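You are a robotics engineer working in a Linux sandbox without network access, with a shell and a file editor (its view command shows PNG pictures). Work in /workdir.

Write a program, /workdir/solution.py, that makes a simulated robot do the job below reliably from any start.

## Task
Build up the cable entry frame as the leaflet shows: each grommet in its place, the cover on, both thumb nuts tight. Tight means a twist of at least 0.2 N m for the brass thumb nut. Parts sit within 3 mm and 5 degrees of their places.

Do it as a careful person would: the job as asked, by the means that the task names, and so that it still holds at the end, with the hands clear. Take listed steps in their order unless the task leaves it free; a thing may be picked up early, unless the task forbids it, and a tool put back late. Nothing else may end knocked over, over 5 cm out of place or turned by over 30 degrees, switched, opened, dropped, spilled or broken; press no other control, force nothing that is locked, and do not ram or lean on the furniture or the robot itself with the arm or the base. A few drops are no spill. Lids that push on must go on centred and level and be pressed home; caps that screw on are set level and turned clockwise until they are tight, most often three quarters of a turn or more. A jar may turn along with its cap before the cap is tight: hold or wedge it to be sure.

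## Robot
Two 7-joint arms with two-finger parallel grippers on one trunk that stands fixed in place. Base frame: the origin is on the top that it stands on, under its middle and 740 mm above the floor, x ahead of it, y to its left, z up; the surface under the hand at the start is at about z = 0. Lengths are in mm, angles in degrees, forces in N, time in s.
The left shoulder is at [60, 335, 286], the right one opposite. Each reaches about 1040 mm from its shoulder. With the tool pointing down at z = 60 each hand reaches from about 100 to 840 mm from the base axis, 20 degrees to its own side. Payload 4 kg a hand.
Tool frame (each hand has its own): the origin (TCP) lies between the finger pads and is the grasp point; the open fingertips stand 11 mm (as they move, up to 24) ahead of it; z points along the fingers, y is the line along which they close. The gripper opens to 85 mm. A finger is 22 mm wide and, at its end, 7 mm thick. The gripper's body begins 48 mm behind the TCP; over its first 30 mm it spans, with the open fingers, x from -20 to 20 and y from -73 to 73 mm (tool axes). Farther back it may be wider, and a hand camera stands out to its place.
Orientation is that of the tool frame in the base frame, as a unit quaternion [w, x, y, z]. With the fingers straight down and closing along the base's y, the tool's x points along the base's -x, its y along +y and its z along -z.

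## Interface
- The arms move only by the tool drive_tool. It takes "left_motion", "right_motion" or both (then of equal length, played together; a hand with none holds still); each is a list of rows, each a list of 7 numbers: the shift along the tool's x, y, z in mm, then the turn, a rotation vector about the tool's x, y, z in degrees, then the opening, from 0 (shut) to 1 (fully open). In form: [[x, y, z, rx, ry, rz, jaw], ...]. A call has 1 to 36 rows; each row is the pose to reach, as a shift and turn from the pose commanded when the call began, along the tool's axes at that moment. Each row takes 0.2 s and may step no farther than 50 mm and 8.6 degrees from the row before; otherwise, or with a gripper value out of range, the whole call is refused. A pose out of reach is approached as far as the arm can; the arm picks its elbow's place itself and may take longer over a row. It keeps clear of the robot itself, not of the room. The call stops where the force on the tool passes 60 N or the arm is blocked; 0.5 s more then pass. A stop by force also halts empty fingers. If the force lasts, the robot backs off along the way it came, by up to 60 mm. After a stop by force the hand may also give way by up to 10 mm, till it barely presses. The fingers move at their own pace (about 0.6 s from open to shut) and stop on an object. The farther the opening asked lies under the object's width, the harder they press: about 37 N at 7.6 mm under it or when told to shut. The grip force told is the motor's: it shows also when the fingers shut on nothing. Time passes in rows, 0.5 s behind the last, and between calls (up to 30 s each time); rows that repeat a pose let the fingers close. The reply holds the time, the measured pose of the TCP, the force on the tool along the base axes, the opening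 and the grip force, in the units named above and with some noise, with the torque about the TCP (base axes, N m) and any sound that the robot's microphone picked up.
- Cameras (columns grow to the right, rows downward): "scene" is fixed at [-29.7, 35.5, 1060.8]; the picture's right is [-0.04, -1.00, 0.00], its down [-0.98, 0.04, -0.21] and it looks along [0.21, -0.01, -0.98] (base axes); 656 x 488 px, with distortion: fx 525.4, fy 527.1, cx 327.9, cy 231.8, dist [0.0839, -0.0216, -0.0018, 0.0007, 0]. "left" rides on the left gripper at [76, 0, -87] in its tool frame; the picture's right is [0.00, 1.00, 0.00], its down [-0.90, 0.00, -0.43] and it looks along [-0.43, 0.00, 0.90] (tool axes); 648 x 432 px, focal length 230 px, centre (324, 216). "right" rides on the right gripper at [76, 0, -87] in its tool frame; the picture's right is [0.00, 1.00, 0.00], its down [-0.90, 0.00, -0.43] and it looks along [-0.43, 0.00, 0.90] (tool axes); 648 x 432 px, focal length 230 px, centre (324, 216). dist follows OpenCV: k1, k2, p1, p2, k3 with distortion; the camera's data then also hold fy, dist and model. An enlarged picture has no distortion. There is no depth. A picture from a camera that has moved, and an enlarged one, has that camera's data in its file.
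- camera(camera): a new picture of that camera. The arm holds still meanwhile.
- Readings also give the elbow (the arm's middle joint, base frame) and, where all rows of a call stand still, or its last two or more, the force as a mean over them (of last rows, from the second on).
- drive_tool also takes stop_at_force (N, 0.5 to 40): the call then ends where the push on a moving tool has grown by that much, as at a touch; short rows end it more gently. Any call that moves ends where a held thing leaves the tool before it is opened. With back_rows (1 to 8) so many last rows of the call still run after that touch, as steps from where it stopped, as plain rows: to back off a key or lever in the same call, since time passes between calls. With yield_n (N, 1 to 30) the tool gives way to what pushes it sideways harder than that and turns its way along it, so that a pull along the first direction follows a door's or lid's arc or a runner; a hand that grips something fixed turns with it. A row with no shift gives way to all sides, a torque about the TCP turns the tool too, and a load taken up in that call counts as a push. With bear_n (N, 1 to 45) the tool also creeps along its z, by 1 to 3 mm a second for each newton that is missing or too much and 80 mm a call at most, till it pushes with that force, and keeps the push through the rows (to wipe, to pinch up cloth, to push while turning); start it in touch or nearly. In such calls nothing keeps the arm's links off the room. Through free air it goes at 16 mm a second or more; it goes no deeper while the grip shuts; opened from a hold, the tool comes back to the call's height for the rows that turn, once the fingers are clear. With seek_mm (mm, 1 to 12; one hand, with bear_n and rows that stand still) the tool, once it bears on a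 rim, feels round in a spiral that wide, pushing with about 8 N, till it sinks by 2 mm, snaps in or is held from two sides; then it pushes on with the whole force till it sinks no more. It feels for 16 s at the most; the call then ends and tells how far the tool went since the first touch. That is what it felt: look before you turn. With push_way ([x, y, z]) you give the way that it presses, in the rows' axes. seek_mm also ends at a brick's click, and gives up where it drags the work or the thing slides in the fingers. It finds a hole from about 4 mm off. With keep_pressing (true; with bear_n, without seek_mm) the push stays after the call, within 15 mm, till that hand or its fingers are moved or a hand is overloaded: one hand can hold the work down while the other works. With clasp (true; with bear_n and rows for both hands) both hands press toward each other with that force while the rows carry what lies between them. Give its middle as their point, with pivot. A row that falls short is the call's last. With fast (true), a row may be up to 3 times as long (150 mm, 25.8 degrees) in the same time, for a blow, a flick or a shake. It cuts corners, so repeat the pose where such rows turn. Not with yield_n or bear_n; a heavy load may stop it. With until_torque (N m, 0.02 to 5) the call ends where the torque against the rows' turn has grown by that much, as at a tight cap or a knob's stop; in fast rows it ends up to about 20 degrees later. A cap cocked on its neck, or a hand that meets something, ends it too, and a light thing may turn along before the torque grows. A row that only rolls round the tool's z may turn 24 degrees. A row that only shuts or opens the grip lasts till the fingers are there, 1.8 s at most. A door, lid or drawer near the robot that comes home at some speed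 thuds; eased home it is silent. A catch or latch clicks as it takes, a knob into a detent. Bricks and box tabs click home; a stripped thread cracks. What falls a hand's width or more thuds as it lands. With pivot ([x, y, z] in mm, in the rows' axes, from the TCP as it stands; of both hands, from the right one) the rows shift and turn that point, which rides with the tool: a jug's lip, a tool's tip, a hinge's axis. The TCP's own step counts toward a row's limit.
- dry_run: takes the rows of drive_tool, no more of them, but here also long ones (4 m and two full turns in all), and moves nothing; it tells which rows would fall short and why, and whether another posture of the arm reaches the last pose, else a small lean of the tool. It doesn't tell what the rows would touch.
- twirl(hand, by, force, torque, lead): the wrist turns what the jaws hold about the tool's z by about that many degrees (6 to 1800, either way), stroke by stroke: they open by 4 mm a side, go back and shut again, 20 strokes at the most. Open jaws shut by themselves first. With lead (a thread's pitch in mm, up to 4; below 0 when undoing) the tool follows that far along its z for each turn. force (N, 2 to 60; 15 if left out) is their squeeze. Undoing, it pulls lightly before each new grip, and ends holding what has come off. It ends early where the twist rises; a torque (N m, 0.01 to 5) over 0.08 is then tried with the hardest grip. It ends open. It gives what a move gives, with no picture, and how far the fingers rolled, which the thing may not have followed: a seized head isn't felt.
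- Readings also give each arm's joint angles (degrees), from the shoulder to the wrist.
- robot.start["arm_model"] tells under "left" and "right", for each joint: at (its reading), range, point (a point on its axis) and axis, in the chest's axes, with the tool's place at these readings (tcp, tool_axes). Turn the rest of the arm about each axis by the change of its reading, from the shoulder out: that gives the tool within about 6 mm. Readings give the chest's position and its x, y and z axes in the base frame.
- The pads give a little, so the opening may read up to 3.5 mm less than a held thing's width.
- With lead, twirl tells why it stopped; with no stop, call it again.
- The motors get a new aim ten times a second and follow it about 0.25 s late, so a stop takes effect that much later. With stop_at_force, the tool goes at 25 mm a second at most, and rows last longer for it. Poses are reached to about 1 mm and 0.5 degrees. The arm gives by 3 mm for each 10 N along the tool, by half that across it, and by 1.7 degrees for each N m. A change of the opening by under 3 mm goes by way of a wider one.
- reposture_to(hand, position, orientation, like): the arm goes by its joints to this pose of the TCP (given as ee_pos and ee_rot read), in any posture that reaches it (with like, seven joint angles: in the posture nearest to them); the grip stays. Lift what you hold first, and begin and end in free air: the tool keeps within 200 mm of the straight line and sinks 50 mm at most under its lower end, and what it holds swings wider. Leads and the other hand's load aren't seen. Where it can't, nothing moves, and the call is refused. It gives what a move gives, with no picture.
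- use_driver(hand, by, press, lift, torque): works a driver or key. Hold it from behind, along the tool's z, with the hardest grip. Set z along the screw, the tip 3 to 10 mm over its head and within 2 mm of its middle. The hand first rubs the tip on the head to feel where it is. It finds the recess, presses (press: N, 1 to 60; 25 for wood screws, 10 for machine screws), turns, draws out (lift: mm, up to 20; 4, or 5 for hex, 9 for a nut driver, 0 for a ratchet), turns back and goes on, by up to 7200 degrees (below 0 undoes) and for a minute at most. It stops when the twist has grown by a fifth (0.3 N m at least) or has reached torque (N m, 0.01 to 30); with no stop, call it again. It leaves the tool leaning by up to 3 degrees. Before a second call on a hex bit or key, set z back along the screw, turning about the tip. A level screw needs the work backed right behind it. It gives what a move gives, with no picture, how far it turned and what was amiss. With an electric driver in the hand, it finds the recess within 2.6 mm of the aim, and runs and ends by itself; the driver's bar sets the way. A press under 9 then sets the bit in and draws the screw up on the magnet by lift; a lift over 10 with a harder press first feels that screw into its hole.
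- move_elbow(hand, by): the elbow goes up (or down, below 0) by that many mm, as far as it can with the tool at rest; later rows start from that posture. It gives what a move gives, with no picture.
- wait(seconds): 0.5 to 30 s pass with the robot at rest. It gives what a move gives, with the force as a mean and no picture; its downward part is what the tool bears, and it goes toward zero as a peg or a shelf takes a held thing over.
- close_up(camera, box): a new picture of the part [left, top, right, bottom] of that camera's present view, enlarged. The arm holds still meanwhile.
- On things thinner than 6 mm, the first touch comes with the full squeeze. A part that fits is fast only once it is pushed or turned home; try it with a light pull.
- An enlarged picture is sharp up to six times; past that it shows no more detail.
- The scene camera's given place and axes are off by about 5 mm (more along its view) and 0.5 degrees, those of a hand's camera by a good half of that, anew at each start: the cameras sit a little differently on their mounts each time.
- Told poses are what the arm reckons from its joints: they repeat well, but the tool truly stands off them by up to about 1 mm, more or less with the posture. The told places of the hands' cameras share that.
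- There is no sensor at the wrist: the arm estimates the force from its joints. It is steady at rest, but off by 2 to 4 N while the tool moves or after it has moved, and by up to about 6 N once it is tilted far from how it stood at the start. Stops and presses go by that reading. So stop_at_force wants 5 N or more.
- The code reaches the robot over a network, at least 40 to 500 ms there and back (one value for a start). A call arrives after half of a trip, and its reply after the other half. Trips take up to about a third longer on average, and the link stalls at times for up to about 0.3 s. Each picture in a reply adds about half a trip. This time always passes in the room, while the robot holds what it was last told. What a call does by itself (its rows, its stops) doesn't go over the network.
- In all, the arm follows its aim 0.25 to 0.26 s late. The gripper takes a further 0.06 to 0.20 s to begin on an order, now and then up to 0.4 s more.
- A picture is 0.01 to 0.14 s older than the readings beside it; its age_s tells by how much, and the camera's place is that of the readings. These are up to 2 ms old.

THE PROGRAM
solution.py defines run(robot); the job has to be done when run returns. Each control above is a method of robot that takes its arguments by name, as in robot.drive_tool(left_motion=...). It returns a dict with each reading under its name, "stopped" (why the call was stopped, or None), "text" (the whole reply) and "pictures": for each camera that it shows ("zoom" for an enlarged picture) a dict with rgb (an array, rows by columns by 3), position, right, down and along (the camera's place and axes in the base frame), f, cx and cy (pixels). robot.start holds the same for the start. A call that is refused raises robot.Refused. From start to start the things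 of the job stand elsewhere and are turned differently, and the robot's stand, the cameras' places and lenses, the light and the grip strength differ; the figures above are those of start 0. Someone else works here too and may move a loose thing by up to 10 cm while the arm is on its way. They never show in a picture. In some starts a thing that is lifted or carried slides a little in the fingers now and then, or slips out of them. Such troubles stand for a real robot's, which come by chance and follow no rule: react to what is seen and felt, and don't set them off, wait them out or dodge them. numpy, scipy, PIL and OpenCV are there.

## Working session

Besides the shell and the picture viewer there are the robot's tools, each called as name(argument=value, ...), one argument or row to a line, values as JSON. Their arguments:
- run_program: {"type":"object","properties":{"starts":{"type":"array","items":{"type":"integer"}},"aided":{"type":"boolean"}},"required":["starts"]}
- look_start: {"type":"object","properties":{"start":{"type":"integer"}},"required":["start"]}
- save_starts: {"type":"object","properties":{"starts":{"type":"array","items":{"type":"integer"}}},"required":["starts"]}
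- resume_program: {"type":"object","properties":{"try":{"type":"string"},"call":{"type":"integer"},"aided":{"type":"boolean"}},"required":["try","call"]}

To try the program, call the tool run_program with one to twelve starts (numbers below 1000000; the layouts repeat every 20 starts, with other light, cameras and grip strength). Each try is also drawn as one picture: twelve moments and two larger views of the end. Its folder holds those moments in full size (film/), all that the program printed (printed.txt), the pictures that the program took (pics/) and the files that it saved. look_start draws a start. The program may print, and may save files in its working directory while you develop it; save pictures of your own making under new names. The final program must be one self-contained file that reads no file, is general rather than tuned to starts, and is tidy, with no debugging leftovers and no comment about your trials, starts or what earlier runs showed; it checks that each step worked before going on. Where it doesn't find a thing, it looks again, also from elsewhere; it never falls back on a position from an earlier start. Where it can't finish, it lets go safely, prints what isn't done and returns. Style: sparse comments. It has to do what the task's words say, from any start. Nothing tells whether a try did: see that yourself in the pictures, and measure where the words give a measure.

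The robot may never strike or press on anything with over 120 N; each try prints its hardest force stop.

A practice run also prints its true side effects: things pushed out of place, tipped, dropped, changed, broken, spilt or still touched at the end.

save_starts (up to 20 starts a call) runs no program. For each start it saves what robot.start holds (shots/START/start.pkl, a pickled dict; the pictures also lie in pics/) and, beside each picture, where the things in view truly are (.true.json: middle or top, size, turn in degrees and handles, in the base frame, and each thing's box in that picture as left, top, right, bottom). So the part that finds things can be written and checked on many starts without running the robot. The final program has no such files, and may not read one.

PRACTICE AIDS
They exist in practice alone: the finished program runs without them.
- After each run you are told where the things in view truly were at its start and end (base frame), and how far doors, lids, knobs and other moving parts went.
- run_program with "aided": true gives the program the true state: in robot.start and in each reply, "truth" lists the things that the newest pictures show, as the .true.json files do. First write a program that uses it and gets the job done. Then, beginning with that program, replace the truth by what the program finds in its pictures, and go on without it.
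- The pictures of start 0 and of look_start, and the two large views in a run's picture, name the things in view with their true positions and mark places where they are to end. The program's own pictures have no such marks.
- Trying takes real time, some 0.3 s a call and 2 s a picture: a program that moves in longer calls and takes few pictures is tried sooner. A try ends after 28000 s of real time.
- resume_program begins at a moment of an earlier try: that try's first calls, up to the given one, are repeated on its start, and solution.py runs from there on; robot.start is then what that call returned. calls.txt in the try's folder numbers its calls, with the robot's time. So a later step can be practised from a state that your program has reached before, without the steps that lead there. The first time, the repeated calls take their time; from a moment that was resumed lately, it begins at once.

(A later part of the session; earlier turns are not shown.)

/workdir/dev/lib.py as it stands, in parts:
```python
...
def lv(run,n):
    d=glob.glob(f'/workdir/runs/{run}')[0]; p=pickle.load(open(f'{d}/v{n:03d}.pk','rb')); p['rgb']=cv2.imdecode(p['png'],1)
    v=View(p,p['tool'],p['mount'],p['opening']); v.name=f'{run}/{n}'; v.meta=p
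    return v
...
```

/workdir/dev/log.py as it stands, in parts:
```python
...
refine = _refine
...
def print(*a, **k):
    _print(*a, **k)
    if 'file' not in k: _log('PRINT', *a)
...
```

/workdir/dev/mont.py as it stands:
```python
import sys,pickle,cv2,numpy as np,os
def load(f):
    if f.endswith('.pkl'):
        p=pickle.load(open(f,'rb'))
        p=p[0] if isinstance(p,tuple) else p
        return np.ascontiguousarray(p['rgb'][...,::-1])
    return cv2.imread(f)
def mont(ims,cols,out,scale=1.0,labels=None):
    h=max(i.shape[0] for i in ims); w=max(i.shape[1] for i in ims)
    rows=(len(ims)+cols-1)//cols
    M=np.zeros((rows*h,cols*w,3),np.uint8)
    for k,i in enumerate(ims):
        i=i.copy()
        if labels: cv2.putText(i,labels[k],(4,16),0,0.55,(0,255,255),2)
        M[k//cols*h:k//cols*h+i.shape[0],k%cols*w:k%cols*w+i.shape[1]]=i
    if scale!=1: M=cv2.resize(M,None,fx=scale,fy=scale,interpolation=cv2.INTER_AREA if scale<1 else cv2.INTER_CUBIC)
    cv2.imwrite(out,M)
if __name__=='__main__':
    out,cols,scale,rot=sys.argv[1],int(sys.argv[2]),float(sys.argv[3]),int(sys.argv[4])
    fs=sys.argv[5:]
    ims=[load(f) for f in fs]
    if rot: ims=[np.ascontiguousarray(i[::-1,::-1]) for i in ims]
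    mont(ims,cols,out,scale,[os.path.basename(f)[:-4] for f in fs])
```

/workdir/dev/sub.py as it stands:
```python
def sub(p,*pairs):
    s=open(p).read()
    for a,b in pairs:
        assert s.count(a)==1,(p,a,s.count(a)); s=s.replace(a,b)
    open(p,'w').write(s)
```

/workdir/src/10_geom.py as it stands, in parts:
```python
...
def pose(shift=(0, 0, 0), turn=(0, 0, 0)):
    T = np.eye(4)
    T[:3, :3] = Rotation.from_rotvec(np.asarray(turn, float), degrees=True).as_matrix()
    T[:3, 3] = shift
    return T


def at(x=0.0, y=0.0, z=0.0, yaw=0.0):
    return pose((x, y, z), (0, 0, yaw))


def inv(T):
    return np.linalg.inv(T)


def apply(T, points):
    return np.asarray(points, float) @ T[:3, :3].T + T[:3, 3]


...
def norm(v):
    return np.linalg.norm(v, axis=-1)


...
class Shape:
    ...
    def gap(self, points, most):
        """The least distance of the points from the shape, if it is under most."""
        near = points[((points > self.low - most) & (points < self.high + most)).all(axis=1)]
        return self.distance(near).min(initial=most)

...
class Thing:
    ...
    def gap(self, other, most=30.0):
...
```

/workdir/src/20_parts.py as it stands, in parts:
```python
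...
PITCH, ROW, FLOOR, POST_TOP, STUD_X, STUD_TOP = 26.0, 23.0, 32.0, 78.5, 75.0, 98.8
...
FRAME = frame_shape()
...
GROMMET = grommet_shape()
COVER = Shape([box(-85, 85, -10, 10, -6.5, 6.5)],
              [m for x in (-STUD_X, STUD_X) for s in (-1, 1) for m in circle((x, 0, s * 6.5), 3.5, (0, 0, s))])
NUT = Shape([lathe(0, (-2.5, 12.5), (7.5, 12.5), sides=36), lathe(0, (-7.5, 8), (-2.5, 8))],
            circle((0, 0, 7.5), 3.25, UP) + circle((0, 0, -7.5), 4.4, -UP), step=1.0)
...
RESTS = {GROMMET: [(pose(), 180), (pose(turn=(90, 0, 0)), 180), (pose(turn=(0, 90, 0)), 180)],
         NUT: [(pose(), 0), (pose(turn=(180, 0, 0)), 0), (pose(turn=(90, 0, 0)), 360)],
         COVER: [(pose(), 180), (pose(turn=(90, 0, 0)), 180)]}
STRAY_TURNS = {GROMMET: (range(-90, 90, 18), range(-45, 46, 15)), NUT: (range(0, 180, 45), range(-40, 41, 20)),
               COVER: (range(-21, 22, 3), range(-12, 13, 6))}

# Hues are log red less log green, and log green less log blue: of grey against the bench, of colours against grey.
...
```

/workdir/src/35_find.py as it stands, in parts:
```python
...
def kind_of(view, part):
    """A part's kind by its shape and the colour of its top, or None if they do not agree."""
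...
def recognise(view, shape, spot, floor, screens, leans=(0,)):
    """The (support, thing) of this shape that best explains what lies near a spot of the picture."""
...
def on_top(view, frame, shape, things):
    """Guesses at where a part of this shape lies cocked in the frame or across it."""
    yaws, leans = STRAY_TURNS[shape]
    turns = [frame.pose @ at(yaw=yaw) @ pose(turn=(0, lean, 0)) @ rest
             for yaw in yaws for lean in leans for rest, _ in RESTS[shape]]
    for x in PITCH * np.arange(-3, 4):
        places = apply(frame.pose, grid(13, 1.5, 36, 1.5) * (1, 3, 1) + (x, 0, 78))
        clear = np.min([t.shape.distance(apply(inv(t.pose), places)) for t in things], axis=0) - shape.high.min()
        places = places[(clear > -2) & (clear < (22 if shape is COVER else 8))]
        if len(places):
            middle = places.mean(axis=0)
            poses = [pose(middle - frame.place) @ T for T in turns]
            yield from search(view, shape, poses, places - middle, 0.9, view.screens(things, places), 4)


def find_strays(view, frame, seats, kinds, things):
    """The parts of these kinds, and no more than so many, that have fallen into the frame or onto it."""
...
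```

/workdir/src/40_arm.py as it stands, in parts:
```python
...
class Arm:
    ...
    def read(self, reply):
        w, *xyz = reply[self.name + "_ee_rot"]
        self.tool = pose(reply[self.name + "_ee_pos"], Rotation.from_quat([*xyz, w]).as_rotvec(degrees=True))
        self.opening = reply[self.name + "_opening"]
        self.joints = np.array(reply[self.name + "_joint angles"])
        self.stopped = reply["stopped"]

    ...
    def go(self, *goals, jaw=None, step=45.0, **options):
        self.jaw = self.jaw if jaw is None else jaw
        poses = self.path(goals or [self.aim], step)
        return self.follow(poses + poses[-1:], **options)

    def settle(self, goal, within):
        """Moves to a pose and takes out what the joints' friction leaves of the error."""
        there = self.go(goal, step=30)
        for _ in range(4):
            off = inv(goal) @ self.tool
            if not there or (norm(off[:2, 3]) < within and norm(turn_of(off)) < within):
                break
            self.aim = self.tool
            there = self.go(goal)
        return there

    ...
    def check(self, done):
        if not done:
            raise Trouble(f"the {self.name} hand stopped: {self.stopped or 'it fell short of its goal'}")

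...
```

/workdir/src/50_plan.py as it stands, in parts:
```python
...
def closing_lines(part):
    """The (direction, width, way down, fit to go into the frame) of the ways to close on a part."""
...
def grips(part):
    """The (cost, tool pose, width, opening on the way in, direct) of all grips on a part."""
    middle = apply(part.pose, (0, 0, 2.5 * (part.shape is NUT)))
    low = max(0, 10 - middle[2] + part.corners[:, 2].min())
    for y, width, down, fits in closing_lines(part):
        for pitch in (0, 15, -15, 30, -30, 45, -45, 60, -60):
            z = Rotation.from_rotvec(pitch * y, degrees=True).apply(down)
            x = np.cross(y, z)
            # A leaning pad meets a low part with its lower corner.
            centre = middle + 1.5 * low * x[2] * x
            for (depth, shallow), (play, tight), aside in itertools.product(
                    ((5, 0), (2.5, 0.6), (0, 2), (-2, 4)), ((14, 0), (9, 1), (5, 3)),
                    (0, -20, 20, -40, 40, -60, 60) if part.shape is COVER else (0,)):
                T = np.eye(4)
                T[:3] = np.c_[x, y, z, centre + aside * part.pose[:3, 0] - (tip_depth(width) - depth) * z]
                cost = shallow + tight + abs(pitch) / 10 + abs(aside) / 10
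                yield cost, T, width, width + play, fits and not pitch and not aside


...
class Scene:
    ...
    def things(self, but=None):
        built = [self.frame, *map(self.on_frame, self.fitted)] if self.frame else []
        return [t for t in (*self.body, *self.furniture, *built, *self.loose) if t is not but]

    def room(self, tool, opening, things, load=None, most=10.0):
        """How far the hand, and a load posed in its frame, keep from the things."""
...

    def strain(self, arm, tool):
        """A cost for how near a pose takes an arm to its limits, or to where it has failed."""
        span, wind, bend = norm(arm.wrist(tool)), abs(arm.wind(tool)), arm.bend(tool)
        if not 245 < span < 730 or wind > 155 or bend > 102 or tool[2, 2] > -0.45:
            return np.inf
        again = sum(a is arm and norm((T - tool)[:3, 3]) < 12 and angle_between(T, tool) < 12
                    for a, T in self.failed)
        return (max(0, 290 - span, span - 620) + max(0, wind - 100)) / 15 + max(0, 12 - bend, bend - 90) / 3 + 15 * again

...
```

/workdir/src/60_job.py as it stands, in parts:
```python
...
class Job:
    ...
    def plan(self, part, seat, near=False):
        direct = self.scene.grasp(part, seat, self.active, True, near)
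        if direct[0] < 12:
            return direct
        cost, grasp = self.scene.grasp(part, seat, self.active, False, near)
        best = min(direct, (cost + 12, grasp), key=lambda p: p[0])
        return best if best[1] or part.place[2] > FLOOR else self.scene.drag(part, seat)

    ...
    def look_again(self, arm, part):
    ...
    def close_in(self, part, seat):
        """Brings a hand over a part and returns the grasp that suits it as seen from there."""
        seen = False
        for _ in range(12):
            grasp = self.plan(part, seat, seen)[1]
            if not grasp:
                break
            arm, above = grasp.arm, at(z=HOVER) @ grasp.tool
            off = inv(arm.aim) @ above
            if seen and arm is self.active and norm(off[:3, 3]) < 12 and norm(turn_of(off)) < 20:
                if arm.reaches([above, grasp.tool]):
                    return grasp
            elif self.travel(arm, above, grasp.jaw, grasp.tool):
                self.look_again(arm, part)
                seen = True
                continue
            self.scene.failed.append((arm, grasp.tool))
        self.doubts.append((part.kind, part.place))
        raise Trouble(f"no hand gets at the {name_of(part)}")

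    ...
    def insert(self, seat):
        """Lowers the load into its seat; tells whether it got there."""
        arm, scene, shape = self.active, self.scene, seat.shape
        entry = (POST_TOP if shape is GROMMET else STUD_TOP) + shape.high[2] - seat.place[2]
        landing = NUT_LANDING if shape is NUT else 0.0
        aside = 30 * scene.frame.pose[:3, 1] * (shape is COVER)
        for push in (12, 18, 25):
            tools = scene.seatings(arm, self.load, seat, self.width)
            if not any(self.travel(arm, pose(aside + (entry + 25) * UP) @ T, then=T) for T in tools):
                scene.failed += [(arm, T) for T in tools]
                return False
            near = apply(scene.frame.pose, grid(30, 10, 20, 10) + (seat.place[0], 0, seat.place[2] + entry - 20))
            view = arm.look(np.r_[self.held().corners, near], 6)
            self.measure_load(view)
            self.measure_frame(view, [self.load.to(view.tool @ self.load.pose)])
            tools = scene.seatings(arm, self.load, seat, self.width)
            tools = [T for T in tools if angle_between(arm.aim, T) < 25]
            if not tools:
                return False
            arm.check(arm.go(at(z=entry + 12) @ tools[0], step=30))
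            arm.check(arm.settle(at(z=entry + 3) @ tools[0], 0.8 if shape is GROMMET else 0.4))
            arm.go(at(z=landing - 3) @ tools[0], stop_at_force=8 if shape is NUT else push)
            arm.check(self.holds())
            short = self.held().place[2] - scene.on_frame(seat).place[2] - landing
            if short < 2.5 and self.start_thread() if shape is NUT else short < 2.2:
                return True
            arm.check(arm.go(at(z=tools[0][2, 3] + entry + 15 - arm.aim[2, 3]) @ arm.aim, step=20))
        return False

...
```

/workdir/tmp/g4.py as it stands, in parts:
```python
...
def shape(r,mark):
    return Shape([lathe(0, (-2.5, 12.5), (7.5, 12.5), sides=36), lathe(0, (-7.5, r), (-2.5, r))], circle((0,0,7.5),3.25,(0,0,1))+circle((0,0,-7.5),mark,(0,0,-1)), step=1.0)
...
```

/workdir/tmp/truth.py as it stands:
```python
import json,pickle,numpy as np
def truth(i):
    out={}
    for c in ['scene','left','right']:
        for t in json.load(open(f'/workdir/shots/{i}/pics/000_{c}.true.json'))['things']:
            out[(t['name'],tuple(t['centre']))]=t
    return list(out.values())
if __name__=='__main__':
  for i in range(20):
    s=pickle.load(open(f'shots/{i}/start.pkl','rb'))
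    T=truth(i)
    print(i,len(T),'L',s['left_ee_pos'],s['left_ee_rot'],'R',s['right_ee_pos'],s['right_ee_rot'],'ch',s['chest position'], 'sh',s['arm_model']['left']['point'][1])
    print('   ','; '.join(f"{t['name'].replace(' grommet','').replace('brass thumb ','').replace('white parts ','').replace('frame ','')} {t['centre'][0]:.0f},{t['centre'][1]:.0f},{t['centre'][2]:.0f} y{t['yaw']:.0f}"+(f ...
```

View /workdir/tmp/a.png

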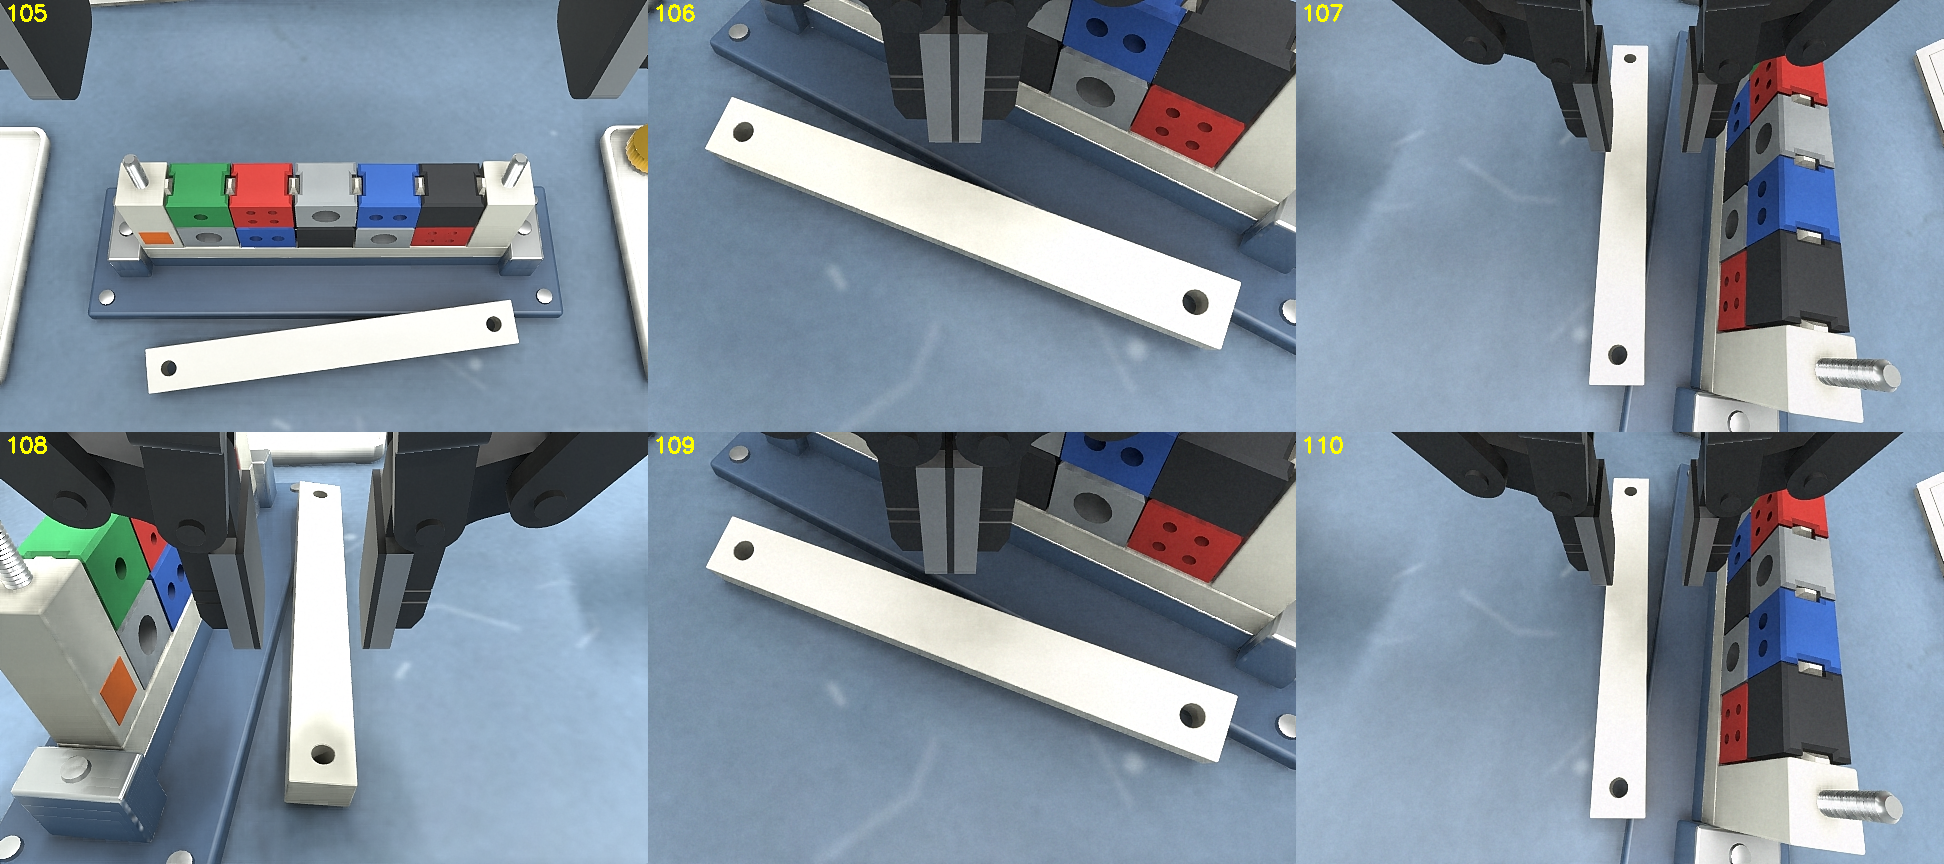

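```bash
cd /workdir; for r in 67 73 74; do t=$(grep "missed the nut" runs/021_start$r/log.txt | head -1 | awk '{print int($1)}'); echo == $r; W=200 tmp/L 021_start$r $((t-25)) $((t+1)) a | grep -v "recognise\|= plan" | tail -9 | head -8; W=200 tmp/L 021_start$r $((t+1)) $((t+200)) | grep "look_again\|> take\|put_down\|insert\|drag" | head -8; done
```

```text
== 67
 987.2 313 look 105 left f1211
 987.2 320 = look_again <nut [308.9 -73. 15.1] yaw1.6 z[-0.28, 0.0, -0.96] s1.00>
 987.2 321 > take (<grasp left [[317. -57.7 28.9] h82.3 [17.9 48.4]] w25 j39 direct=False>, <nut [308.9 -73. 15.1] yaw1.6 z[-0.28, 0.0, -0.96] s1.00>)
 997.1 321 = follow left 3 [[317.5 -57.3 63.6] h82.3 [17.7 48.6]] err[ 0.5 0.4 -0.3] F[-0.7, -3.4, 2.7] Tz0.0 o39.3 g0.0 q[-132, -56, -141, 113, -85, 84, 145] 
 999.4 321 = follow left 2 [[317.2 -58. 28.7] h82.3 [17.8 48.5]] err[ 0.2 -0.3 -0.2] F[-0.7, -2.3, 3.2] Tz0.06 o39.3 g0.1 q[-133, -61, -144, 112, -88, 83, 148] 
1001.1 321 = follow left 2 [[317. -57.8 28.6] h82.3 [17.9 48.3]] err[-0.1 -0. -0.2] F[-1.3, -3.2, 2.1] Tz0.04 o14.9 g0.2 q[-133, -61, -143, 112, -88, 83, 148] FAILED stopped in row 2 (left hand): the 
1001.1 321 PRINT Looking again: the fingers missed the nut
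1001.1 321 > clear_hand ()
1067.9 366 = look_again <nut [307.9 -84.1 12.5] yaw-0.2 z[-0.37, 0.0, -0.93] s1.00>
1067.9 367 > take (<grasp right [[309.7 -84.1 34. ] h180.0 [ 0.1 -6.9]] w25 j39 direct=False>, <nut [307.9 -84.1 12.5] yaw-0.2 z[-0.37, 0.0, -0.93] s1.00>)
1083.7 367 > put_down ()
1099.9 375 = look_again <nut [346. -19.6 7.7] yaw-0.0 z[-0.01, 0.0, -1.0] s1.00>
1108.2 377 = look_again <nut [346.4 -20.5 6.9] yaw0.0 z[-0.01, -0.01, -1.0] s1.00>
1108.2 378 > take (<grasp right [[353.1 -32. 24.9] h-60.1 [-0.1 45.5]] w25 j39 direct=False>, <nut [346.4 -20.5 6.9] yaw0.0 z[-0.01, -0.01, -1.0] s1.00>)
1116.5 378 > put_down ()
1130.4 379 = look_again <nut [372.9 -44.8 12.9] yaw10.0 z[-0.01, 1.0, 0.0] s1.00>
== 73
1015.2 324 look 93 left f1211
1015.2 331 = look_again <nut [449.1 -5.6 10.8] yaw-0.1 z[0.01, -0.02, 1.0] s1.00>
1015.2 331 > take (<grasp left [[448.9 -5.3 32.2] h-135.0 [ 1.1 -0.4]] w25 j39 direct=True>, <nut [449.1 -5.6 10.8] yaw-0.1 z[0.01, -0.02, 1.0] s1.00>)
1024.4 331 = follow left 2 [[448.9 -5.2 67. ] h-135.2 [ 1. -0.]] err[-0. 0.1 -0.2] F[-1.0, 0.0, 1.5] Tz-0.06 o39.2 g0.1 q[72, 54, 57, 93, -51, 61, -45] 
1026.9 331 = follow left 2 [[448.3 -4.9 32.2] h-135.1 [ 1.2 -0.5]] err[-0.6 0.4 0. ] F[-2.1, -0.8, 0.5] Tz0.02 o39.2 g0.0 q[71, 56, 54, 95, -54, 57, -42] 
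1028.3 331 = follow left 2 [[448.3 -5. 32.3] h-135.1 [ 1.3 -0.5]] err[-0.4 0.1 0.1] F[-2.4, -1.3, -0.3] Tz-0.05 o16.5 g0.0 q[71, 56, 54, 95, -54, 57, -42] 
1028.3 331 PRINT Looking again: the fingers missed the nut
1028.3 331 > clear_hand ()
1099.6 366 = look_again <nut [447.6 -7.6 12.7] yaw45.3 z[0.01, 1.0, 0.0] s1.00>
1099.6 366 > take (<grasp right [[449.3 -9.4 34.1] h-44.7 [ 0. -0.1]] w25 j39 direct=False>, <nut [447.6 -7.6 12.7] yaw45.3 z[0.01, 1.0, 0.0] s1.00>)
1108.1 366 > put_down ()
1121.1 376 = look_again <nut [396.2 28.2 12.7] yaw24.8 z[-0.01, 1.0, 0.0] s1.00>
1121.1 376 > take (<grasp right [[402.8 13.8 26.1] h-65.2 [ 0. 44.9]] w25 j39 direct=False>, <nut [396.2 28.2 12.7] yaw24.8 z[-0.01, 1.0, 0.0] s1.00>)
1137.3 376 > put_down ()
1155.3 378 = look_again <nut [229.7 74.6 7.5] yaw-0.6 z[0.0, 0.01, 1.0] s1.00>
1155.3 378 > take (<grasp right [[229.7 74.4 28.9] h-30.0 [0.4 0.1]] w25 j39 direct=True>, <nut [229.7 74.6 7.5] yaw-0.6 z[0.0, 0.01, 1.0] s1.00>)
== 74
1259.8 591 look 129 left f1241
1259.8 598 = look_again <nut [ 189.6 -302.9 9.5] yaw-0.9 z[0.35, -0.02, 0.94] s1.00>
1259.8 599 > take (<grasp left [[ 192.9 -302.2 37.4] h179.9 [ 1.4 -9.4]] w25 j39 direct=False>, <nut [ 189.6 -302.9 9.5] yaw-0.9 z[0.35, -0.02, 0.94] s1.00>)
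1269.2 599 = follow left 3 [[ 192.7 -302.6 72.7] h179.8 [ 1.5 -9.3]] err[-0.2 -0.4 0.3] F[1.4, 0.9, 0.2] Tz-0.27 o39.6 g0.1 q[91, 65, 48, 55, -52, 80, -50] 
1271.4 599 = follow left 2 [[ 193. -301.7 36.6] h179.8 [ 1.5 -9.3]] err[ 0.1 0.5 -0.8] F[1.1, -0.7, -1.2] Tz-0.04 o39.6 g0.0 q[91, 67, 46, 57, -53, 76, -49] 
1272.8 599 = follow left 2 [[ 193.3 -301.4 38.2] h179.8 [ 1.4 -9.2]] err[0.3 0.6 1.1] F[1.3, -0.8, 1.5] Tz0.01 o16.8 g1.1 q[91, 67, 46, 57, -53, 76, -49] FAILED stopped in row 2 (left hand): the held 
1272.8 599 PRINT Looking again: the fingers missed the nut
1272.8 599 > clear_hand ()
1332.7 632 = look_again <nut [ 183.9 -302.9 7.6] yaw0.1 z[0.0, -0.0, 1.0] s1.00>
1332.7 632 > take (<grasp left [[ 183.8 -302.8 29. ] h-180.0 [0.2 0.2]] w25 j39 direct=True>, <nut [ 183.9 -302.9 7.6] yaw0.1 z[0.0, -0.0, 1.0] s1.00>)
1404.6 669 = look_again <nut [ 325.7 -153.3 7.4] yaw0.3 z[-0.01, -0.0, 1.0] s1.00>
1404.6 669 > take (<grasp right [[ 325.9 -153.2 28.8] h-30.0 [-0.4 0.6]] w25 j39 direct=True>, <nut [ 325.7 -153.3 7.4] yaw0.3 z[-0.01, -0.0, 1.0] s1.00>)
1411.3 669 > insert (<nut [75. 0. 99.] yaw0.0 z[0.0, 0.0, 1.0] s1.00>)
1426.0 669 = insert True
```

```bash
cd /workdir; W=200 tmp/L 021_start68 740 1200 | grep -v "recognise\|park\|survey\|clear_hand\|release" | head -44; echo; t=$(grep "fell short" runs/021_start70/log.txt | head -1 | awk '{print int($1)}');  W=230 tmp/L 021_start70 $((t-15)) $((t+1)) a | grep -v recognise | tail -9
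```

```text
 742.6 287 PRINT Looking again: injected slip
 762.1 320 > search_frame ()
 796.9 320 = over_seat 0.19 h -0.69 <nut [310.9 114. 99.3] yaw-90.0 z[0.0, 0.0, 1.0] s1.00>
 796.9 320 = over_seat 0.18 h -0.55 <nut [311. -36. 99.5] yaw-90.0 z[0.0, 0.0, 1.0] s1.00>
 796.9 323 = find_strays (){'nut': 1}
 796.9 323 = choose (<nut [235.2 109. 7.6] yaw-0.0 z[0.01, -0.02, 1.0] s0.91>, <nut [-75. 0. 99.] yaw0.0 z[0.0, 0.0, 1.0] s1.00>)
 804.2 324 = look_again <nut [235. 107.8 7.1] yaw0.0 z[0.0, 0.0, 1.0] s1.00>
 804.2 324 > take (<grasp left [[234.9 107.8 28.5] h30.0 [ 0. -0.3]] w25 j39 direct=True>, <nut [235. 107.8 7.1] yaw0.0 z[0.0, 0.0, 1.0] s1.00>)
 812.2 324 > insert (<nut [-75. 0. 99.] yaw0.0 z[0.0, 0.0, 1.0] s1.00>)
 820.6 325 = measure_load [ 0.1 0. 20.8] lean [-0.4 0.2]
 824.7 325 = follow left 2 [[310.3 114.4 125.8] h-110.1 [ 0.2 -0.5]] err[ 0.1 -0.1 3.3] F[0.8, 0.5, 1.6] Tz0.04 o25.3 g40.2 q[56, 19, 21, 124, -12, 38, -98] FAILED stopped in row 2 (left hand): the fo
 833.8 325 = start_thread True
 833.8 325 = insert True
 833.8 325 > tighten (<nut [-75. 0. 99.] yaw0.0 z[0.0, 0.0, 1.0] s1.00>)
 921.9 325 = follow left 12 [[310.4 114.6 118.3] h-176.7 [-0.5 -0.1]] err[ 0.1 -0.1 -0.2] F[0.5, -0.1, 0.2] Tz-0.04 o25.5 g40.4 q[71, 23, 39, 124, -22, 40, -20] FAILED stopped in row 6 (left hand): th
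 927.1 325 = resists False 
 949.3 325 = follow left 12 [[310.3 115.1 118.6] h145.6 [ 0.3 -0.2]] err[ 0. 0.4 -0.1] F[-1.1, -1.2, 0.7] Tz-0.25 o25.3 g40.9 q[52, 20, 16, 124, -9, 37, 4] FAILED stopped in row 7 (left hand): the tor
 961.6 325 = resists True the twist at the wrist rose to the torque asked for
 969.7 325 = follow left 12 [[310.1 115. 116.6] h-170.5 [-0. -0.2]] err[-0.2 0.4 -1.9] F[-0.3, 1.8, 0.2] Tz-0.08 o25.3 g40.3 q[68, 23, 36, 125, -21, 39, -27] FAILED stopped in row 5 (left hand): the t
 982.1 325 = resists True the twist at the wrist rose to the torque asked for
 982.1 325 = tighten None
 984.7 326 = over_seat 0.96 h 0.37 <nut [309.6 115. 98.6] yaw-90.0 z[0.0, 0.0, 1.0] s1.00>
 984.7 326 = choose (<nut [ 184.7 -314.3 7.5] yaw0.0 z[0.0, -0.02, 1.0] s0.81>, <nut [75. 0. 99.] yaw0.0 z[0.0, 0.0, 1.0] s1.00>)
 989.9 327 = look_again <nut [ 184.4 -313.8 7.4] yaw0.0 z[-0.0, 0.0, 1.0] s1.00>
 989.9 327 > take (<grasp left [[ 184.4 -313.9 28.8] h-165.0 [-0.3 0. ]] w25 j39 direct=True>, <nut [ 184.4 -313.8 7.4] yaw0.0 z[-0.0, 0.0, 1.0] s1.00>)
 998.4 327 = follow left 16 [[ 184.8 -314.3 73.9] h-165.2 [-0.2 -0.1]] err[ -59.8 -265.5 -78.3] F[0.6, 0.0, -0.4] Tz0.02 o16.1 g0.0 q[90, 62, 31, 52, -28, 73, -80] FAILED stopped in row 1 (left hand):
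 998.4 327 PRINT Looking again: the left hand stopped: stopped in row 1 (left hand): the held thing left the tool; the commanded pose is now the measured one
1017.5 361 > search_frame ()
1052.5 361 = over_seat 0.15 h -0.72 <nut [310. -34.9 99.5] yaw-89.9 z[0.0, 0.0, 1.0] s1.00>
1052.5 364 = find_strays (){'nut': 1}
1052.5 365 = choose (<nut [ 185.9 -314.6 7.5] yaw0.0 z[0.01, -0.0, -1.0] s0.69>, <nut [75. 0. 99.] yaw0.0 z[0.0, 0.0, 1.0] s1.00>)
1064.8 367 = look_again <nut [ 185.1 -316.1 6.9] yaw-0.3 z[-0.0, -0.0, 1.0] s1.00>
1079.7 368 = look_again <nut [ 185.1 -316. 7.4] yaw0.3 z[-0.01, -0.0, 1.0] s1.00>
1079.7 368 > take (<grasp left [[ 185.2 -316. 28.8] h180.0 [ 0. -0.3]] w25 j39 direct=True>, <nut [ 185.1 -316. 7.4] yaw0.3 z[-0.01, -0.0, 1.0] s1.00>)
1087.3 368 > insert (<nut [75. 0. 99.] yaw0.0 z[0.0, 0.0, 1.0] s1.00>)
1088.5 368 = follow left 17 [[ 185.2 -317. 75.1] h-179.8 [ 0.2 -0.1]] err[-124.6 -281.9 -78.3] F[1.1, 0.0, 0.1] Tz-0.03 o16.5 g0.1 q[81, 60, 5, 51, -5, 69, -77] FAILED stopped in row 1 (left hand): th
1088.5 368 PRINT Looking again: the left hand stopped: stopped in row 1 (left hand): the held thing left the tool; the commanded pose is now the measured one
1108.6 401 > search_frame ()
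1143.4 402 = over_seat 0.17 h -0.63 <nut [309.9 -34.8 99.4] yaw-89.9 z[0.0, 0.0, 1.0] s1.00>
1143.4 404 = find_strays (){'nut': 1}
1143.4 404 = choose (<nut [ 184.5 -317.7 7.8] yaw0.1 z[-0.04, 0.01, 1.0] s0.73>, <nut [75. 0. 99.] yaw0.0 z[0.0, 0.0, 1.0] s1.00>)
1153.8 404 UNWIND right [ -99.5 -20.9 -150. 96. -11.1 66.1 132.2] -> [ -5.4 17.6 -41.5 82.2 11.4 84.4 144.2] True [[ 431.8 -158.6 350.3] h0.0 [0.2 0. ]]
1166.6 405 = look_again <nut [ 185.6 -317.3 7.5] yaw0.2 z[0.0, 0.0, 1.0] s1.00>
1166.6 405 > take (<grasp left [[ 185.5 -317.4 28.9] h150.0 [-0.3 0.2]] w25 j39 direct=True>, <nut [ 185.6 -317.3 7.5] yaw0.2 z[0.0, 0.0, 1.0] s1.00>)

1057.7 369 look 111 left f690
1057.7 369 = over_seat 0.86 h 6.47 <nut [260. 14.4 99.1] yaw-90.0 z[0.0, 0.0, 1.0] s1.00>
1057.7 372 = find_strays (<nut [260.2 14.5 105.6] yaw-90.0 z[-0.0, -0.0, 1.0] s1.00>){'nut': 1}
1057.7 372 = choose (<nut [260.2 14.5 105.6] yaw-90.0 z[-0.0, -0.0, 1.0] s1.00>, <nut [75. 0. 99.] yaw0.0 z[0.0, 0.0, 1.0] s1.00>)
1057.7 372 > reach_for_nut (<nut [260.2 14.5 105.6] yaw-90.0 z[-0.0, -0.0, 1.0] s1.00>, <nut [75. 0. 99.] yaw0.0 z[0.0, 0.0, 1.0] s1.00>)
1068.4 372 = follow left 35 [[246.9 35.5 241.2] h172.8 [0.4 0.3]] err[-13.1 21.1 76.7] F[1.1, 0.3, 0.0] Tz0.01 o40.4 g0.1 q[175, -29, 95, 110, 31, 69, -84] FAILED 
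1068.4 372 PRINT Looking again: the left hand stopped: it fell short of its goal
1068.4 372 > clear_hand ()
1068.4 372 > release (65.00)
```

```bash
cd /workdir; W=200 tmp/L 021_start68 989 999 a | grep -v "recognise" | tail -8;  W=200 tmp/L 021_start68 1079 1089 a | grep -v "recognise" | tail -8; W=200 tmp/L 021_start68 1166 1178 a | grep -v "recognise" | tail -9; W=200 tmp/L 021_start73 1015 1016 a;  cat > tmp/s1.py <<'E'
exec(open('dev/lib.py').read())
import re
L=open('runs/021_start68/log.txt').read()
ns=[int(n) for t,n in re.findall(r'([\d.]+) +\d+ +look (\d+)',L) if float(t) in (989.9,1079.7,1166.6)]
ims=[lv('021_start68',n) for n in ns]+[lv('021_start73',93),lv('021_start74',129),lv('021_start67',105)]
mont([np.ascontiguousarray(v.rgb[::-1,::-1,::-1]) for v in ims],3,'tmp/a.png')
E
python tmp/s1.py
```

```text
 992.1 327 = follow left 2 [[ 185.1 -313.6 64.2] h-164.7 [-0.2 -0.1]] err[0.7 0.3 0.4] F[1.1, -0.1, -0.2] Tz0.03 o39.2 g0.0 q[90, 62, 31, 53, -29, 72, -80] 
 994.4 327 = follow left 2 [[ 184.8 -314. 28.6] h-165.1 [-0.4 -0.1]] err[ 0.4 -0.1 -0.2] F[-0.7, 0.0, 0.8] Tz0.01 o39.2 g0.2 q[90, 65, 30, 54, -30, 68, -79] 
 995.9 327 = follow left 2 [[ 184.8 -314.1 28.6] h-165.1 [-0.4 -0.1]] err[ 0.2 -0.1 -0.1] F[-0.6, -0.1, 0.5] Tz0.0 o26.0 g35.4 q[90, 65, 30, 54, -30, 68, -79] 
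 997.4 327 = follow left 4 [[ 184.7 -313.9 73.5] h-165.1 [-0.4 -0.1]] err[ 0. 0.1 -0.2] F[1.0, -1.1, -1.5] Tz-0.02 o16.1 g0.1 q[90, 62, 31, 52, -28, 73, -80] 
 998.4 327 = follow left 16 [[ 184.8 -314.3 73.9] h-165.2 [-0.2 -0.1]] err[ -59.8 -265.5 -78.3] F[0.6, 0.0, -0.4] Tz0.02 o16.1 g0.0 q[90, 62, 31, 52, -28, 73, -80] FAILED stopped in row 1 (left hand):
 998.4 327 PRINT Looking again: the left hand stopped: stopped in row 1 (left hand): the held thing left the tool; the commanded pose is now the measured one
 998.4 327 > clear_hand ()
 998.4 327 > release (65.00)
1084.2 368 = follow left 2 [[ 185. -316. 28.6] h179.8 [ 0. -0.2]] err[-0.2 0. -0.2] F[1.7, -1.2, 1.6] Tz-0.13 o39.6 g0.1 q[81, 63, 5, 53, -5, 64, -76] 
1085.6 368 = follow left 2 [[ 185. -316.1 29. ] h-179.7 [-0. -0.2]] err[-0.1 -0.1 0.3] F[1.5, -1.4, 0.7] Tz-0.15 o25.5 g33.4 q[81, 63, 5, 53, -5, 64, -76] 
1087.3 368 = follow left 4 [[ 185. -316.5 74.5] h-179.7 [-0. -0.2]] err[-0.1 -0.4 0.7] F[1.2, -0.4, -1.1] Tz-0.02 o16.5 g0.1 q[81, 60, 5, 51, -5, 69, -77] 
1087.3 368 > insert (<nut [75. 0. 99.] yaw0.0 z[0.0, 0.0, 1.0] s1.00>)
1088.5 368 = follow left 17 [[ 185.2 -317. 75.1] h-179.8 [ 0.2 -0.1]] err[-124.6 -281.9 -78.3] F[1.1, 0.0, 0.1] Tz-0.03 o16.5 g0.1 q[81, 60, 5, 51, -5, 69, -77] FAILED stopped in row 1 (left hand): th
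1088.5 368 PRINT Looking again: the left hand stopped: stopped in row 1 (left hand): the held thing left the tool; the commanded pose is now the measured one
1088.5 368 > clear_hand ()
1088.5 368 > release (65.00)
1166.6 404 look 117 left f1128
1166.6 405 = look_again <nut [ 185.6 -317.3 7.5] yaw0.2 z[0.0, 0.0, 1.0] s1.00>
1166.6 405 = plan (4.35, <grasp left [[ 185.5 -317.4 28.9] h150.0 [-0.3 0.2]] w25 j39 direct=True>)
1166.6 405 > take (<grasp left [[ 185.5 -317.4 28.9] h150.0 [-0.3 0.2]] w25 j39 direct=True>, <nut [ 185.6 -317.3 7.5] yaw0.2 z[0.0, 0.0, 1.0] s1.00>)
1168.8 405 = follow left 2 [[ 186.1 -317.6 64.6] h150.0 [-0.5 0.2]] err[ 0.6 -0.2 0.7] F[1.8, -0.1, -0.3] Tz0.02 o39.6 g0.1 q[75, 62, -12, 50, 12, 69, -55] 
1171.1 405 = follow left 2 [[ 185.8 -317.1 28.4] h150.0 [-0.6 0.2]] err[ 0.3 0.3 -0.5] F[2.0, -0.5, 1.2] Tz0.07 o39.6 g0.2 q[75, 64, -12, 52, 12, 66, -55] 
1172.5 405 = follow left 2 [[ 185.7 -317.2 28.9] h150.0 [-0.5 0.2]] err[0.1 0.1 0.2] F[2.0, 0.0, 1.4] Tz0.04 o25.5 g36.6 q[75, 64, -12, 52, 12, 65, -55] 
1174.0 405 = follow left 4 [[ 185.5 -317.2 74.1] h150.0 [-0.5 0.2]] err[-0.1 0. 0.3] F[2.0, -0.6, -1.8] Tz-0.06 o25.5 g36.0 q[75, 61, -12, 50, 12, 70, -55] 
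1174.0 405 > insert (<nut [75. 0. 99.] yaw0.0 z[0.0, 0.0, 1.0] s1.00>)
1015.2 324 = follow left 9 [[447.8 -7. 75.9] h-135.2 [0.4 0.1]] err[-0.5 -0.7 -0.2] F[-0.9, -0.5, 1.1] Tz0.01 o39.2 g0.1 q[73, 54, 58, 92, -50, 63, -46] 
1015.2 324 look 93 left f1211
1015.2 324 recognise (0.62, < [448.2 -7.1 7.7] yaw0.2 z[0.01, -0.02, 1.0] s1.00>)
1015.2 325 recognise (0.62, < [448.2 -7.1 7.7] yaw0.2 z[0.01, -0.02, 1.0] s1.00>)
1015.2 325 recognise (0.65, < [450.8 -3.8 14.6] yaw-1.0 z[-0.01, -0.01, 1.0] s1.00>)
1015.2 326 recognise (0.61, < [454.2 -1.2 21.6] yaw-0.2 z[-0.02, -0.0, 1.0] s1.00>)
1015.2 331 recognise (0.69, < [448.2 -7. 10.3] yaw-1.8 z[-0.29, -0.29, 0.91] s1.00>)
1015.2 331 = look_again <nut [449.1 -5.6 10.8] yaw-0.1 z[0.01, -0.02, 1.0] s1.00>
1015.2 331 = plan (0.98, <grasp left [[448.9 -5.3 32.2] h-135.0 [ 1.1 -0.4]] w25 j39 direct=True>)
1015.2 331 > take (<grasp left [[448.9 -5.3 32.2] h-135.0 [ 1.1 -0.4]] w25 j39 direct=True>, <nut [449.1 -5.6 10.8] yaw-0.1 z[0.01, -0.02, 1.0] s1.00>)
```

View /workdir/tmp/a.png

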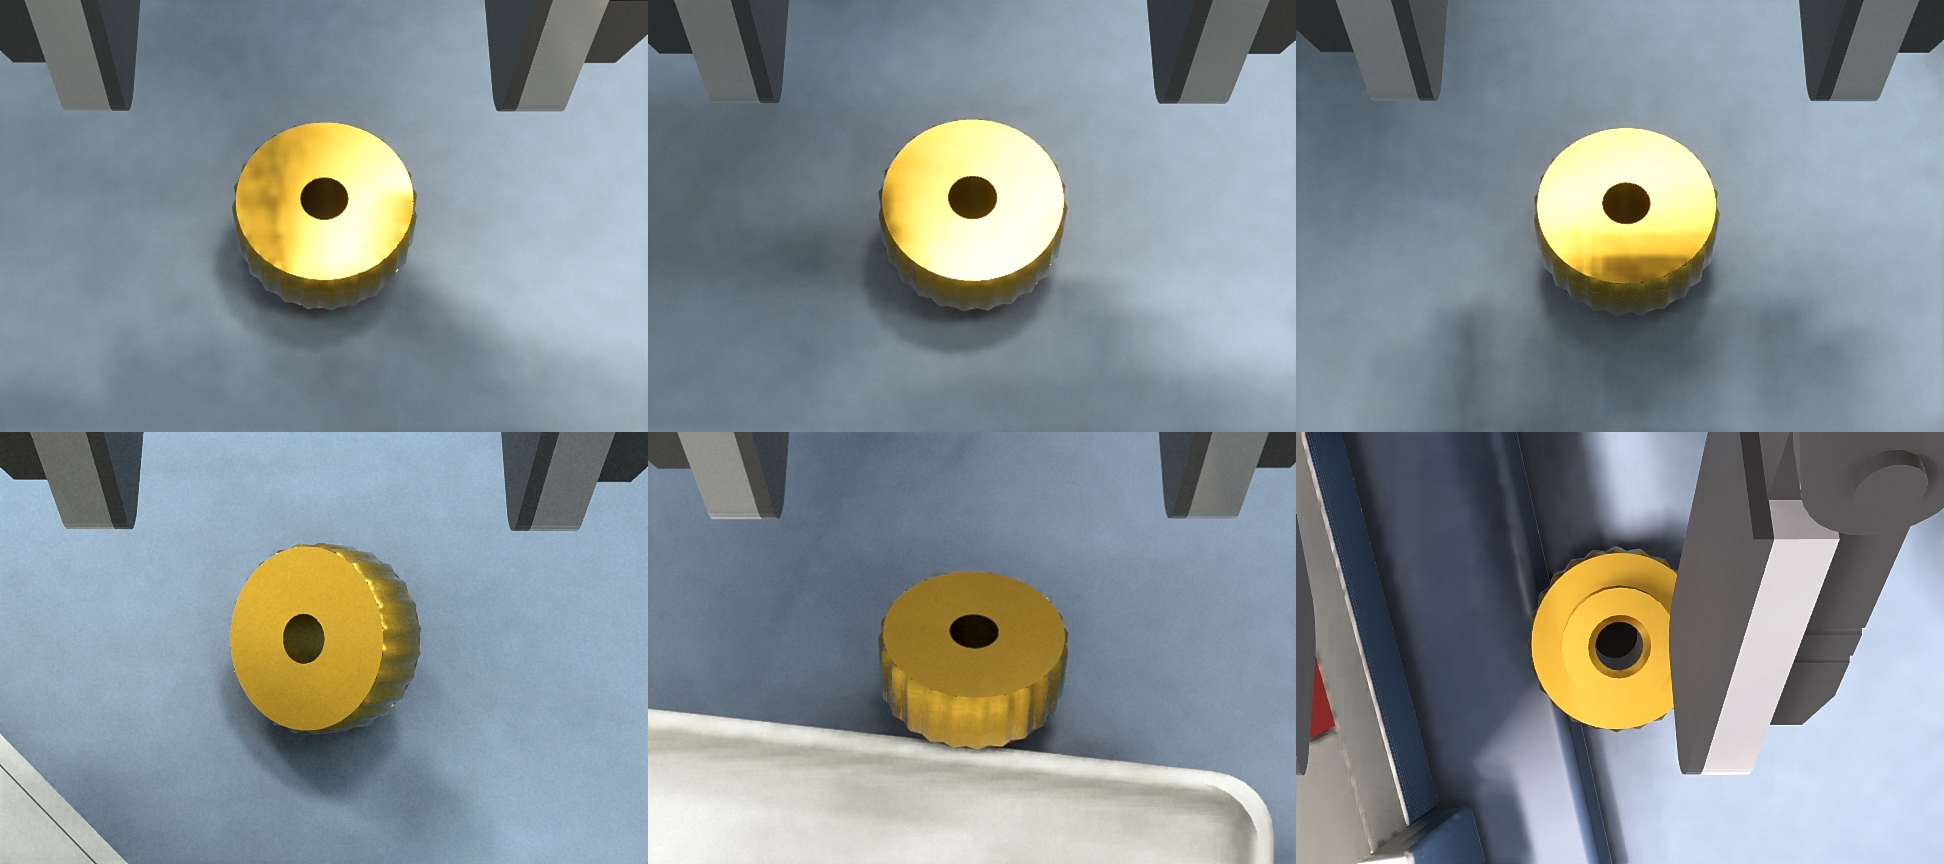

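```bash
cd /workdir; cat > tmp/ed.py <<'E'
exec(open('dev/sub.py').read())
sub('src/20_parts.py',
('''         NUT: [(pose(), 0), (pose(turn=(180, 0, 0)), 0), (pose(turn=(90, 0, 0)), 360)],
''','''         NUT: [(pose(), 0), (pose(turn=(180, 0, 0)), 0), (pose(turn=(90, 0, 0)), 360), (pose(turn=(48, 0, 0)), 360)],
'''),
('''STRAY_TURNS = {GROMMET: (range(-90, 90, 18), range(-45, 46, 15)), NUT: (range(0, 180, 45), range(-40, 41, 20)),
               COVER: (range(-21, 22, 3), range(-12, 13, 6))}
''','''
# The yaws, leans and rolls at which a part may be caught on top of the frame.
STRAY_TURNS = {GROMMET: (range(-90, 90, 18), range(-45, 46, 15), (-22, 22, 45)),
               NUT: (range(0, 180, 45), range(-40, 41, 20), ()), COVER: (range(-21, 22, 3), range(-12, 13, 6), ())}
'''))
sub('src/35_find.py',
('''    yaws, leans = STRAY_TURNS[shape]
    turns = [frame.pose @ at(yaw=yaw) @ pose(turn=(0, lean, 0)) @ rest
             for yaw in yaws for lean in leans for rest, _ in RESTS[shape]]
''','''    yaws, leans, rolls = STRAY_TURNS[shape]
    tilts = [pose(turn=(0, lean, 0)) for lean in leans] + [pose(turn=(roll, 0, 0)) for roll in rolls]
    turns = [frame.pose @ at(yaw=yaw) @ tilt @ rest for yaw in yaws for tilt in tilts for rest, _ in RESTS[shape]]
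'''))
sub('src/40_arm.py',
('''    def settle(self, goal, within):
        """Moves to a pose and takes out what the joints' friction leaves of the error."""
        there = self.go(goal, step=30)
''','''    def settle(self, goal, within, **options):
        """Moves to a pose and takes out what the joints' friction leaves of the error."""
        there = self.go(goal, step=30, **options)
'''))
sub('src/50_plan.py',
('''    for y, width, down, fits in closing_lines(part):
''','''    asides = (0, -20, 20, -40, 40, -60, 60) if part.shape is COVER else (0, -5, 5)
    for y, width, down, fits in closing_lines(part):
        along = np.cross(y, down)
'''),
('''                    ((5, 0), (2.5, 0.6), (0, 2), (-2, 4)), ((14, 0), (9, 1), (5, 3)),
                    (0, -20, 20, -40, 40, -60, 60) if part.shape is COVER else (0,)):
''','''                    ((5, 0), (2.5, 0.6), (0, 2.5), (-2, 7)), ((14, 0), (9, 1), (5, 3)), asides):
'''),
('''centre + aside * part.pose[:3, 0] - (tip''','''centre + aside * along - (tip'''),
('''abs(pitch) / 10 + abs(aside) / 10
''','''abs(pitch) / 10 + 7 * abs(aside) / part.shape.high[0]
'''))
sub('src/60_job.py',
('''            arm.check(arm.go(at(z=entry + 12) @ tools[0], step=30))
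            arm.check(arm.settle(at(z=entry + 3) @ tools[0], 0.8 if shape is GROMMET else 0.4))
''','''            arm.check(arm.go(at(z=entry + 12) @ tools[0], step=30, stop_at_force=10))
            arm.check(arm.settle(at(z=entry + 3) @ tools[0], 0.8 if shape is GROMMET else 0.4, stop_at_force=10))
'''),
('''        seen = False
        for _ in range(12):
            grasp = self.plan(part, seat, seen)[1]
''','''        looks = 0
        for _ in range(12):
            grasp = self.plan(part, seat, looks > 0)[1]
'''),
('''            if seen and arm is self.active''','''            if looks and arm is self.active'''),
('''                self.look_again(arm, part)
                seen = True
                continue
''','''                before, looks = part.place, looks + 1
                self.look_again(arm, part)
                # Views that keep disagreeing a little must not send the hands to and fro for ever.
                grasp.tool = pose(part.place - before) @ grasp.tool
                if looks > 3 and norm(part.place - before) < 6 and self.scene.allows(grasp, part):
                    return grasp
                continue
'''))
sub('src/50_plan.py',
('''    def strain(self, arm, tool):''','''    def allows(self, grasp, part):
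        return self.room(grasp.tool, grasp.jaw, self.things(but=part)) > 0

    def strain(self, arm, tool):'''))
E
python tmp/ed.py; ./build.sh dev/log.py; cat > tmp/h2.py <<'E'
exec(open('tmp/e1.py').read().split("if __name__")[0])
v=lv('021_start73',93)
s,p=recognise(v,NUT,np.array([448,-7,8.]),0,[]); print(s,p.place,p.pose[:3,2])
v=lv('021_start74',23); F=Thing(FRAME,at(260,-110.7,0,-90)); t0=time.process_time()
seats=[Thing(GROMMET,F.pose@at((c-2)*PITCH,0,FLOOR+(r+.5)*ROW),'red') for r in range(2) for c in range(5)]
for p in find_strays(v,F,seats,Counter(red=1),[F]): print(p.kind,p.place,p.pose[2,:3])
for T in on_top(v,F,GROMMET,[F]):
    s,p=refine([v],GROMMET,T,(2,1.5,2,6,6,6),[F],axes=F.pose)
    if s>.5: print('%.2f'%s,apply(inv(F.pose),p.place),p.pose[2,:3],F.gap(p),kind_of(v,p))
print(time.process_time()-t0)
E
python tmp/h2.py; head -30 tmp/p2.py
```

```text
0.9706245676356067 [447.1   -5.76  10.72] [ 0.66 -0.12  0.74]
0.61 [ 0.46 -4.81 56.48] [-0.45  0.89  0.01] -1.097288429629737 grey
0.64 [ 0.32 -4.46 50.97] [-0.37  0.93  0.  ] -0.8241341621887912 grey
0.54 [ 1.09 -5.41 58.33] [-0.02 -0.38  0.93] -1.7687490949213611 None
0.57 [26.7  -5.41 58.22] [ 0.   -0.38  0.93] -1.7360162147010243 None
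0.57 [26.03  0.19 46.63] [-0.45  0.89 -0.03] -0.859990539673916 black
0.61 [52.23 -4.53 73.57] [-0.01  0.91 -0.41] -1.255074671948556 red
0.56 [50.9  -5.46 75.79] [-0.49  0.87 -0.04] -1.1997772203721695 red
0.65 [52.83 -4.95 70.91] [0.02 0.41 0.91] -1.149627546742039 red
34.146293435
exec(open('tmp/p1.py').read().split("\nif __name__")[0])
def settle(shape,T):
    k=np.abs(T[2,:3]).argmax() if shape is not NUT else None
    if shape is COVER: k=2 if tilt_of(T)<57 else 1
    if k is None: return T
    R=raised(Thing(shape,T),np.eye(3)[k]*np.sign(T[2,k])); R[:3,3]=T[0,3],T[1,3],resting(shape,R); return R
for seed in range(int(sys.argv[1]),int(sys.argv[2])):
    rng=np.random.default_rng(seed); i=seed%20
    job=world(i); sc=job.scene; sc.bench=bare_bench(sviews(i)); job.active=job.arms[0]
    for a in job.arms: a.aim=a.tool=hand_pose((300,a.side*450,330),a.side*90)
    shape=[GROMMET,GROMMET,NUT,COVER][rng.integers(4)]
    n={GROMMET:rng.integers(10),COVER:10,NUT:11}[shape]
    for k in range(n+1):
        seat=job.open_seats()[0]; c=[p for p in sc.loose if p.kind==seat.kind]; part=c[rng.integers(len(c))]; sc.loose.remove(part)
        if k<n: sc.fitted.append(seat)
    while True:
        turn=RESTS[shape][rng.integers(len(RESTS[shape]))][0]; near=rng.random()<.6
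        xy=sc.frame.place[:2]+rng.uniform(-1,1,2)*((45,120) if near else (160,330))
        T=at(*xy,0,rng.uniform(0,360) if shape is not COVER or not near else 90+rng.normal()*3)@turn; T[2,3]=floor_under(T[:3,3],sc.things())+resting(shape,turn)
        part=part.to(T)
        if T[2,3]<22 and min(t.gap(part) for t in sc.things())>-.3 and xy[0]>100: break
    sc.loose.append(part); out=[f'{seed} {part.kind} rel{(part.place-sc.frame.place).round()} up{part.pose[2,:3].round()}']; t0=time.process_time()
    if len(sys.argv)>3: print(out)
    for it in range(6):
        c,g=job.plan(part,seat)
        if g is None: out.append('NOGRASP!!'); break
        arm=g.arm; job.active=arm; arm.aim=arm.tool=at(z=45)@g.tool; arm.opening=g.width
        if g.direct: out.append('ok %.0f'%c); break
        sc.loose.remove(part)
        if g.pull is not None:
```

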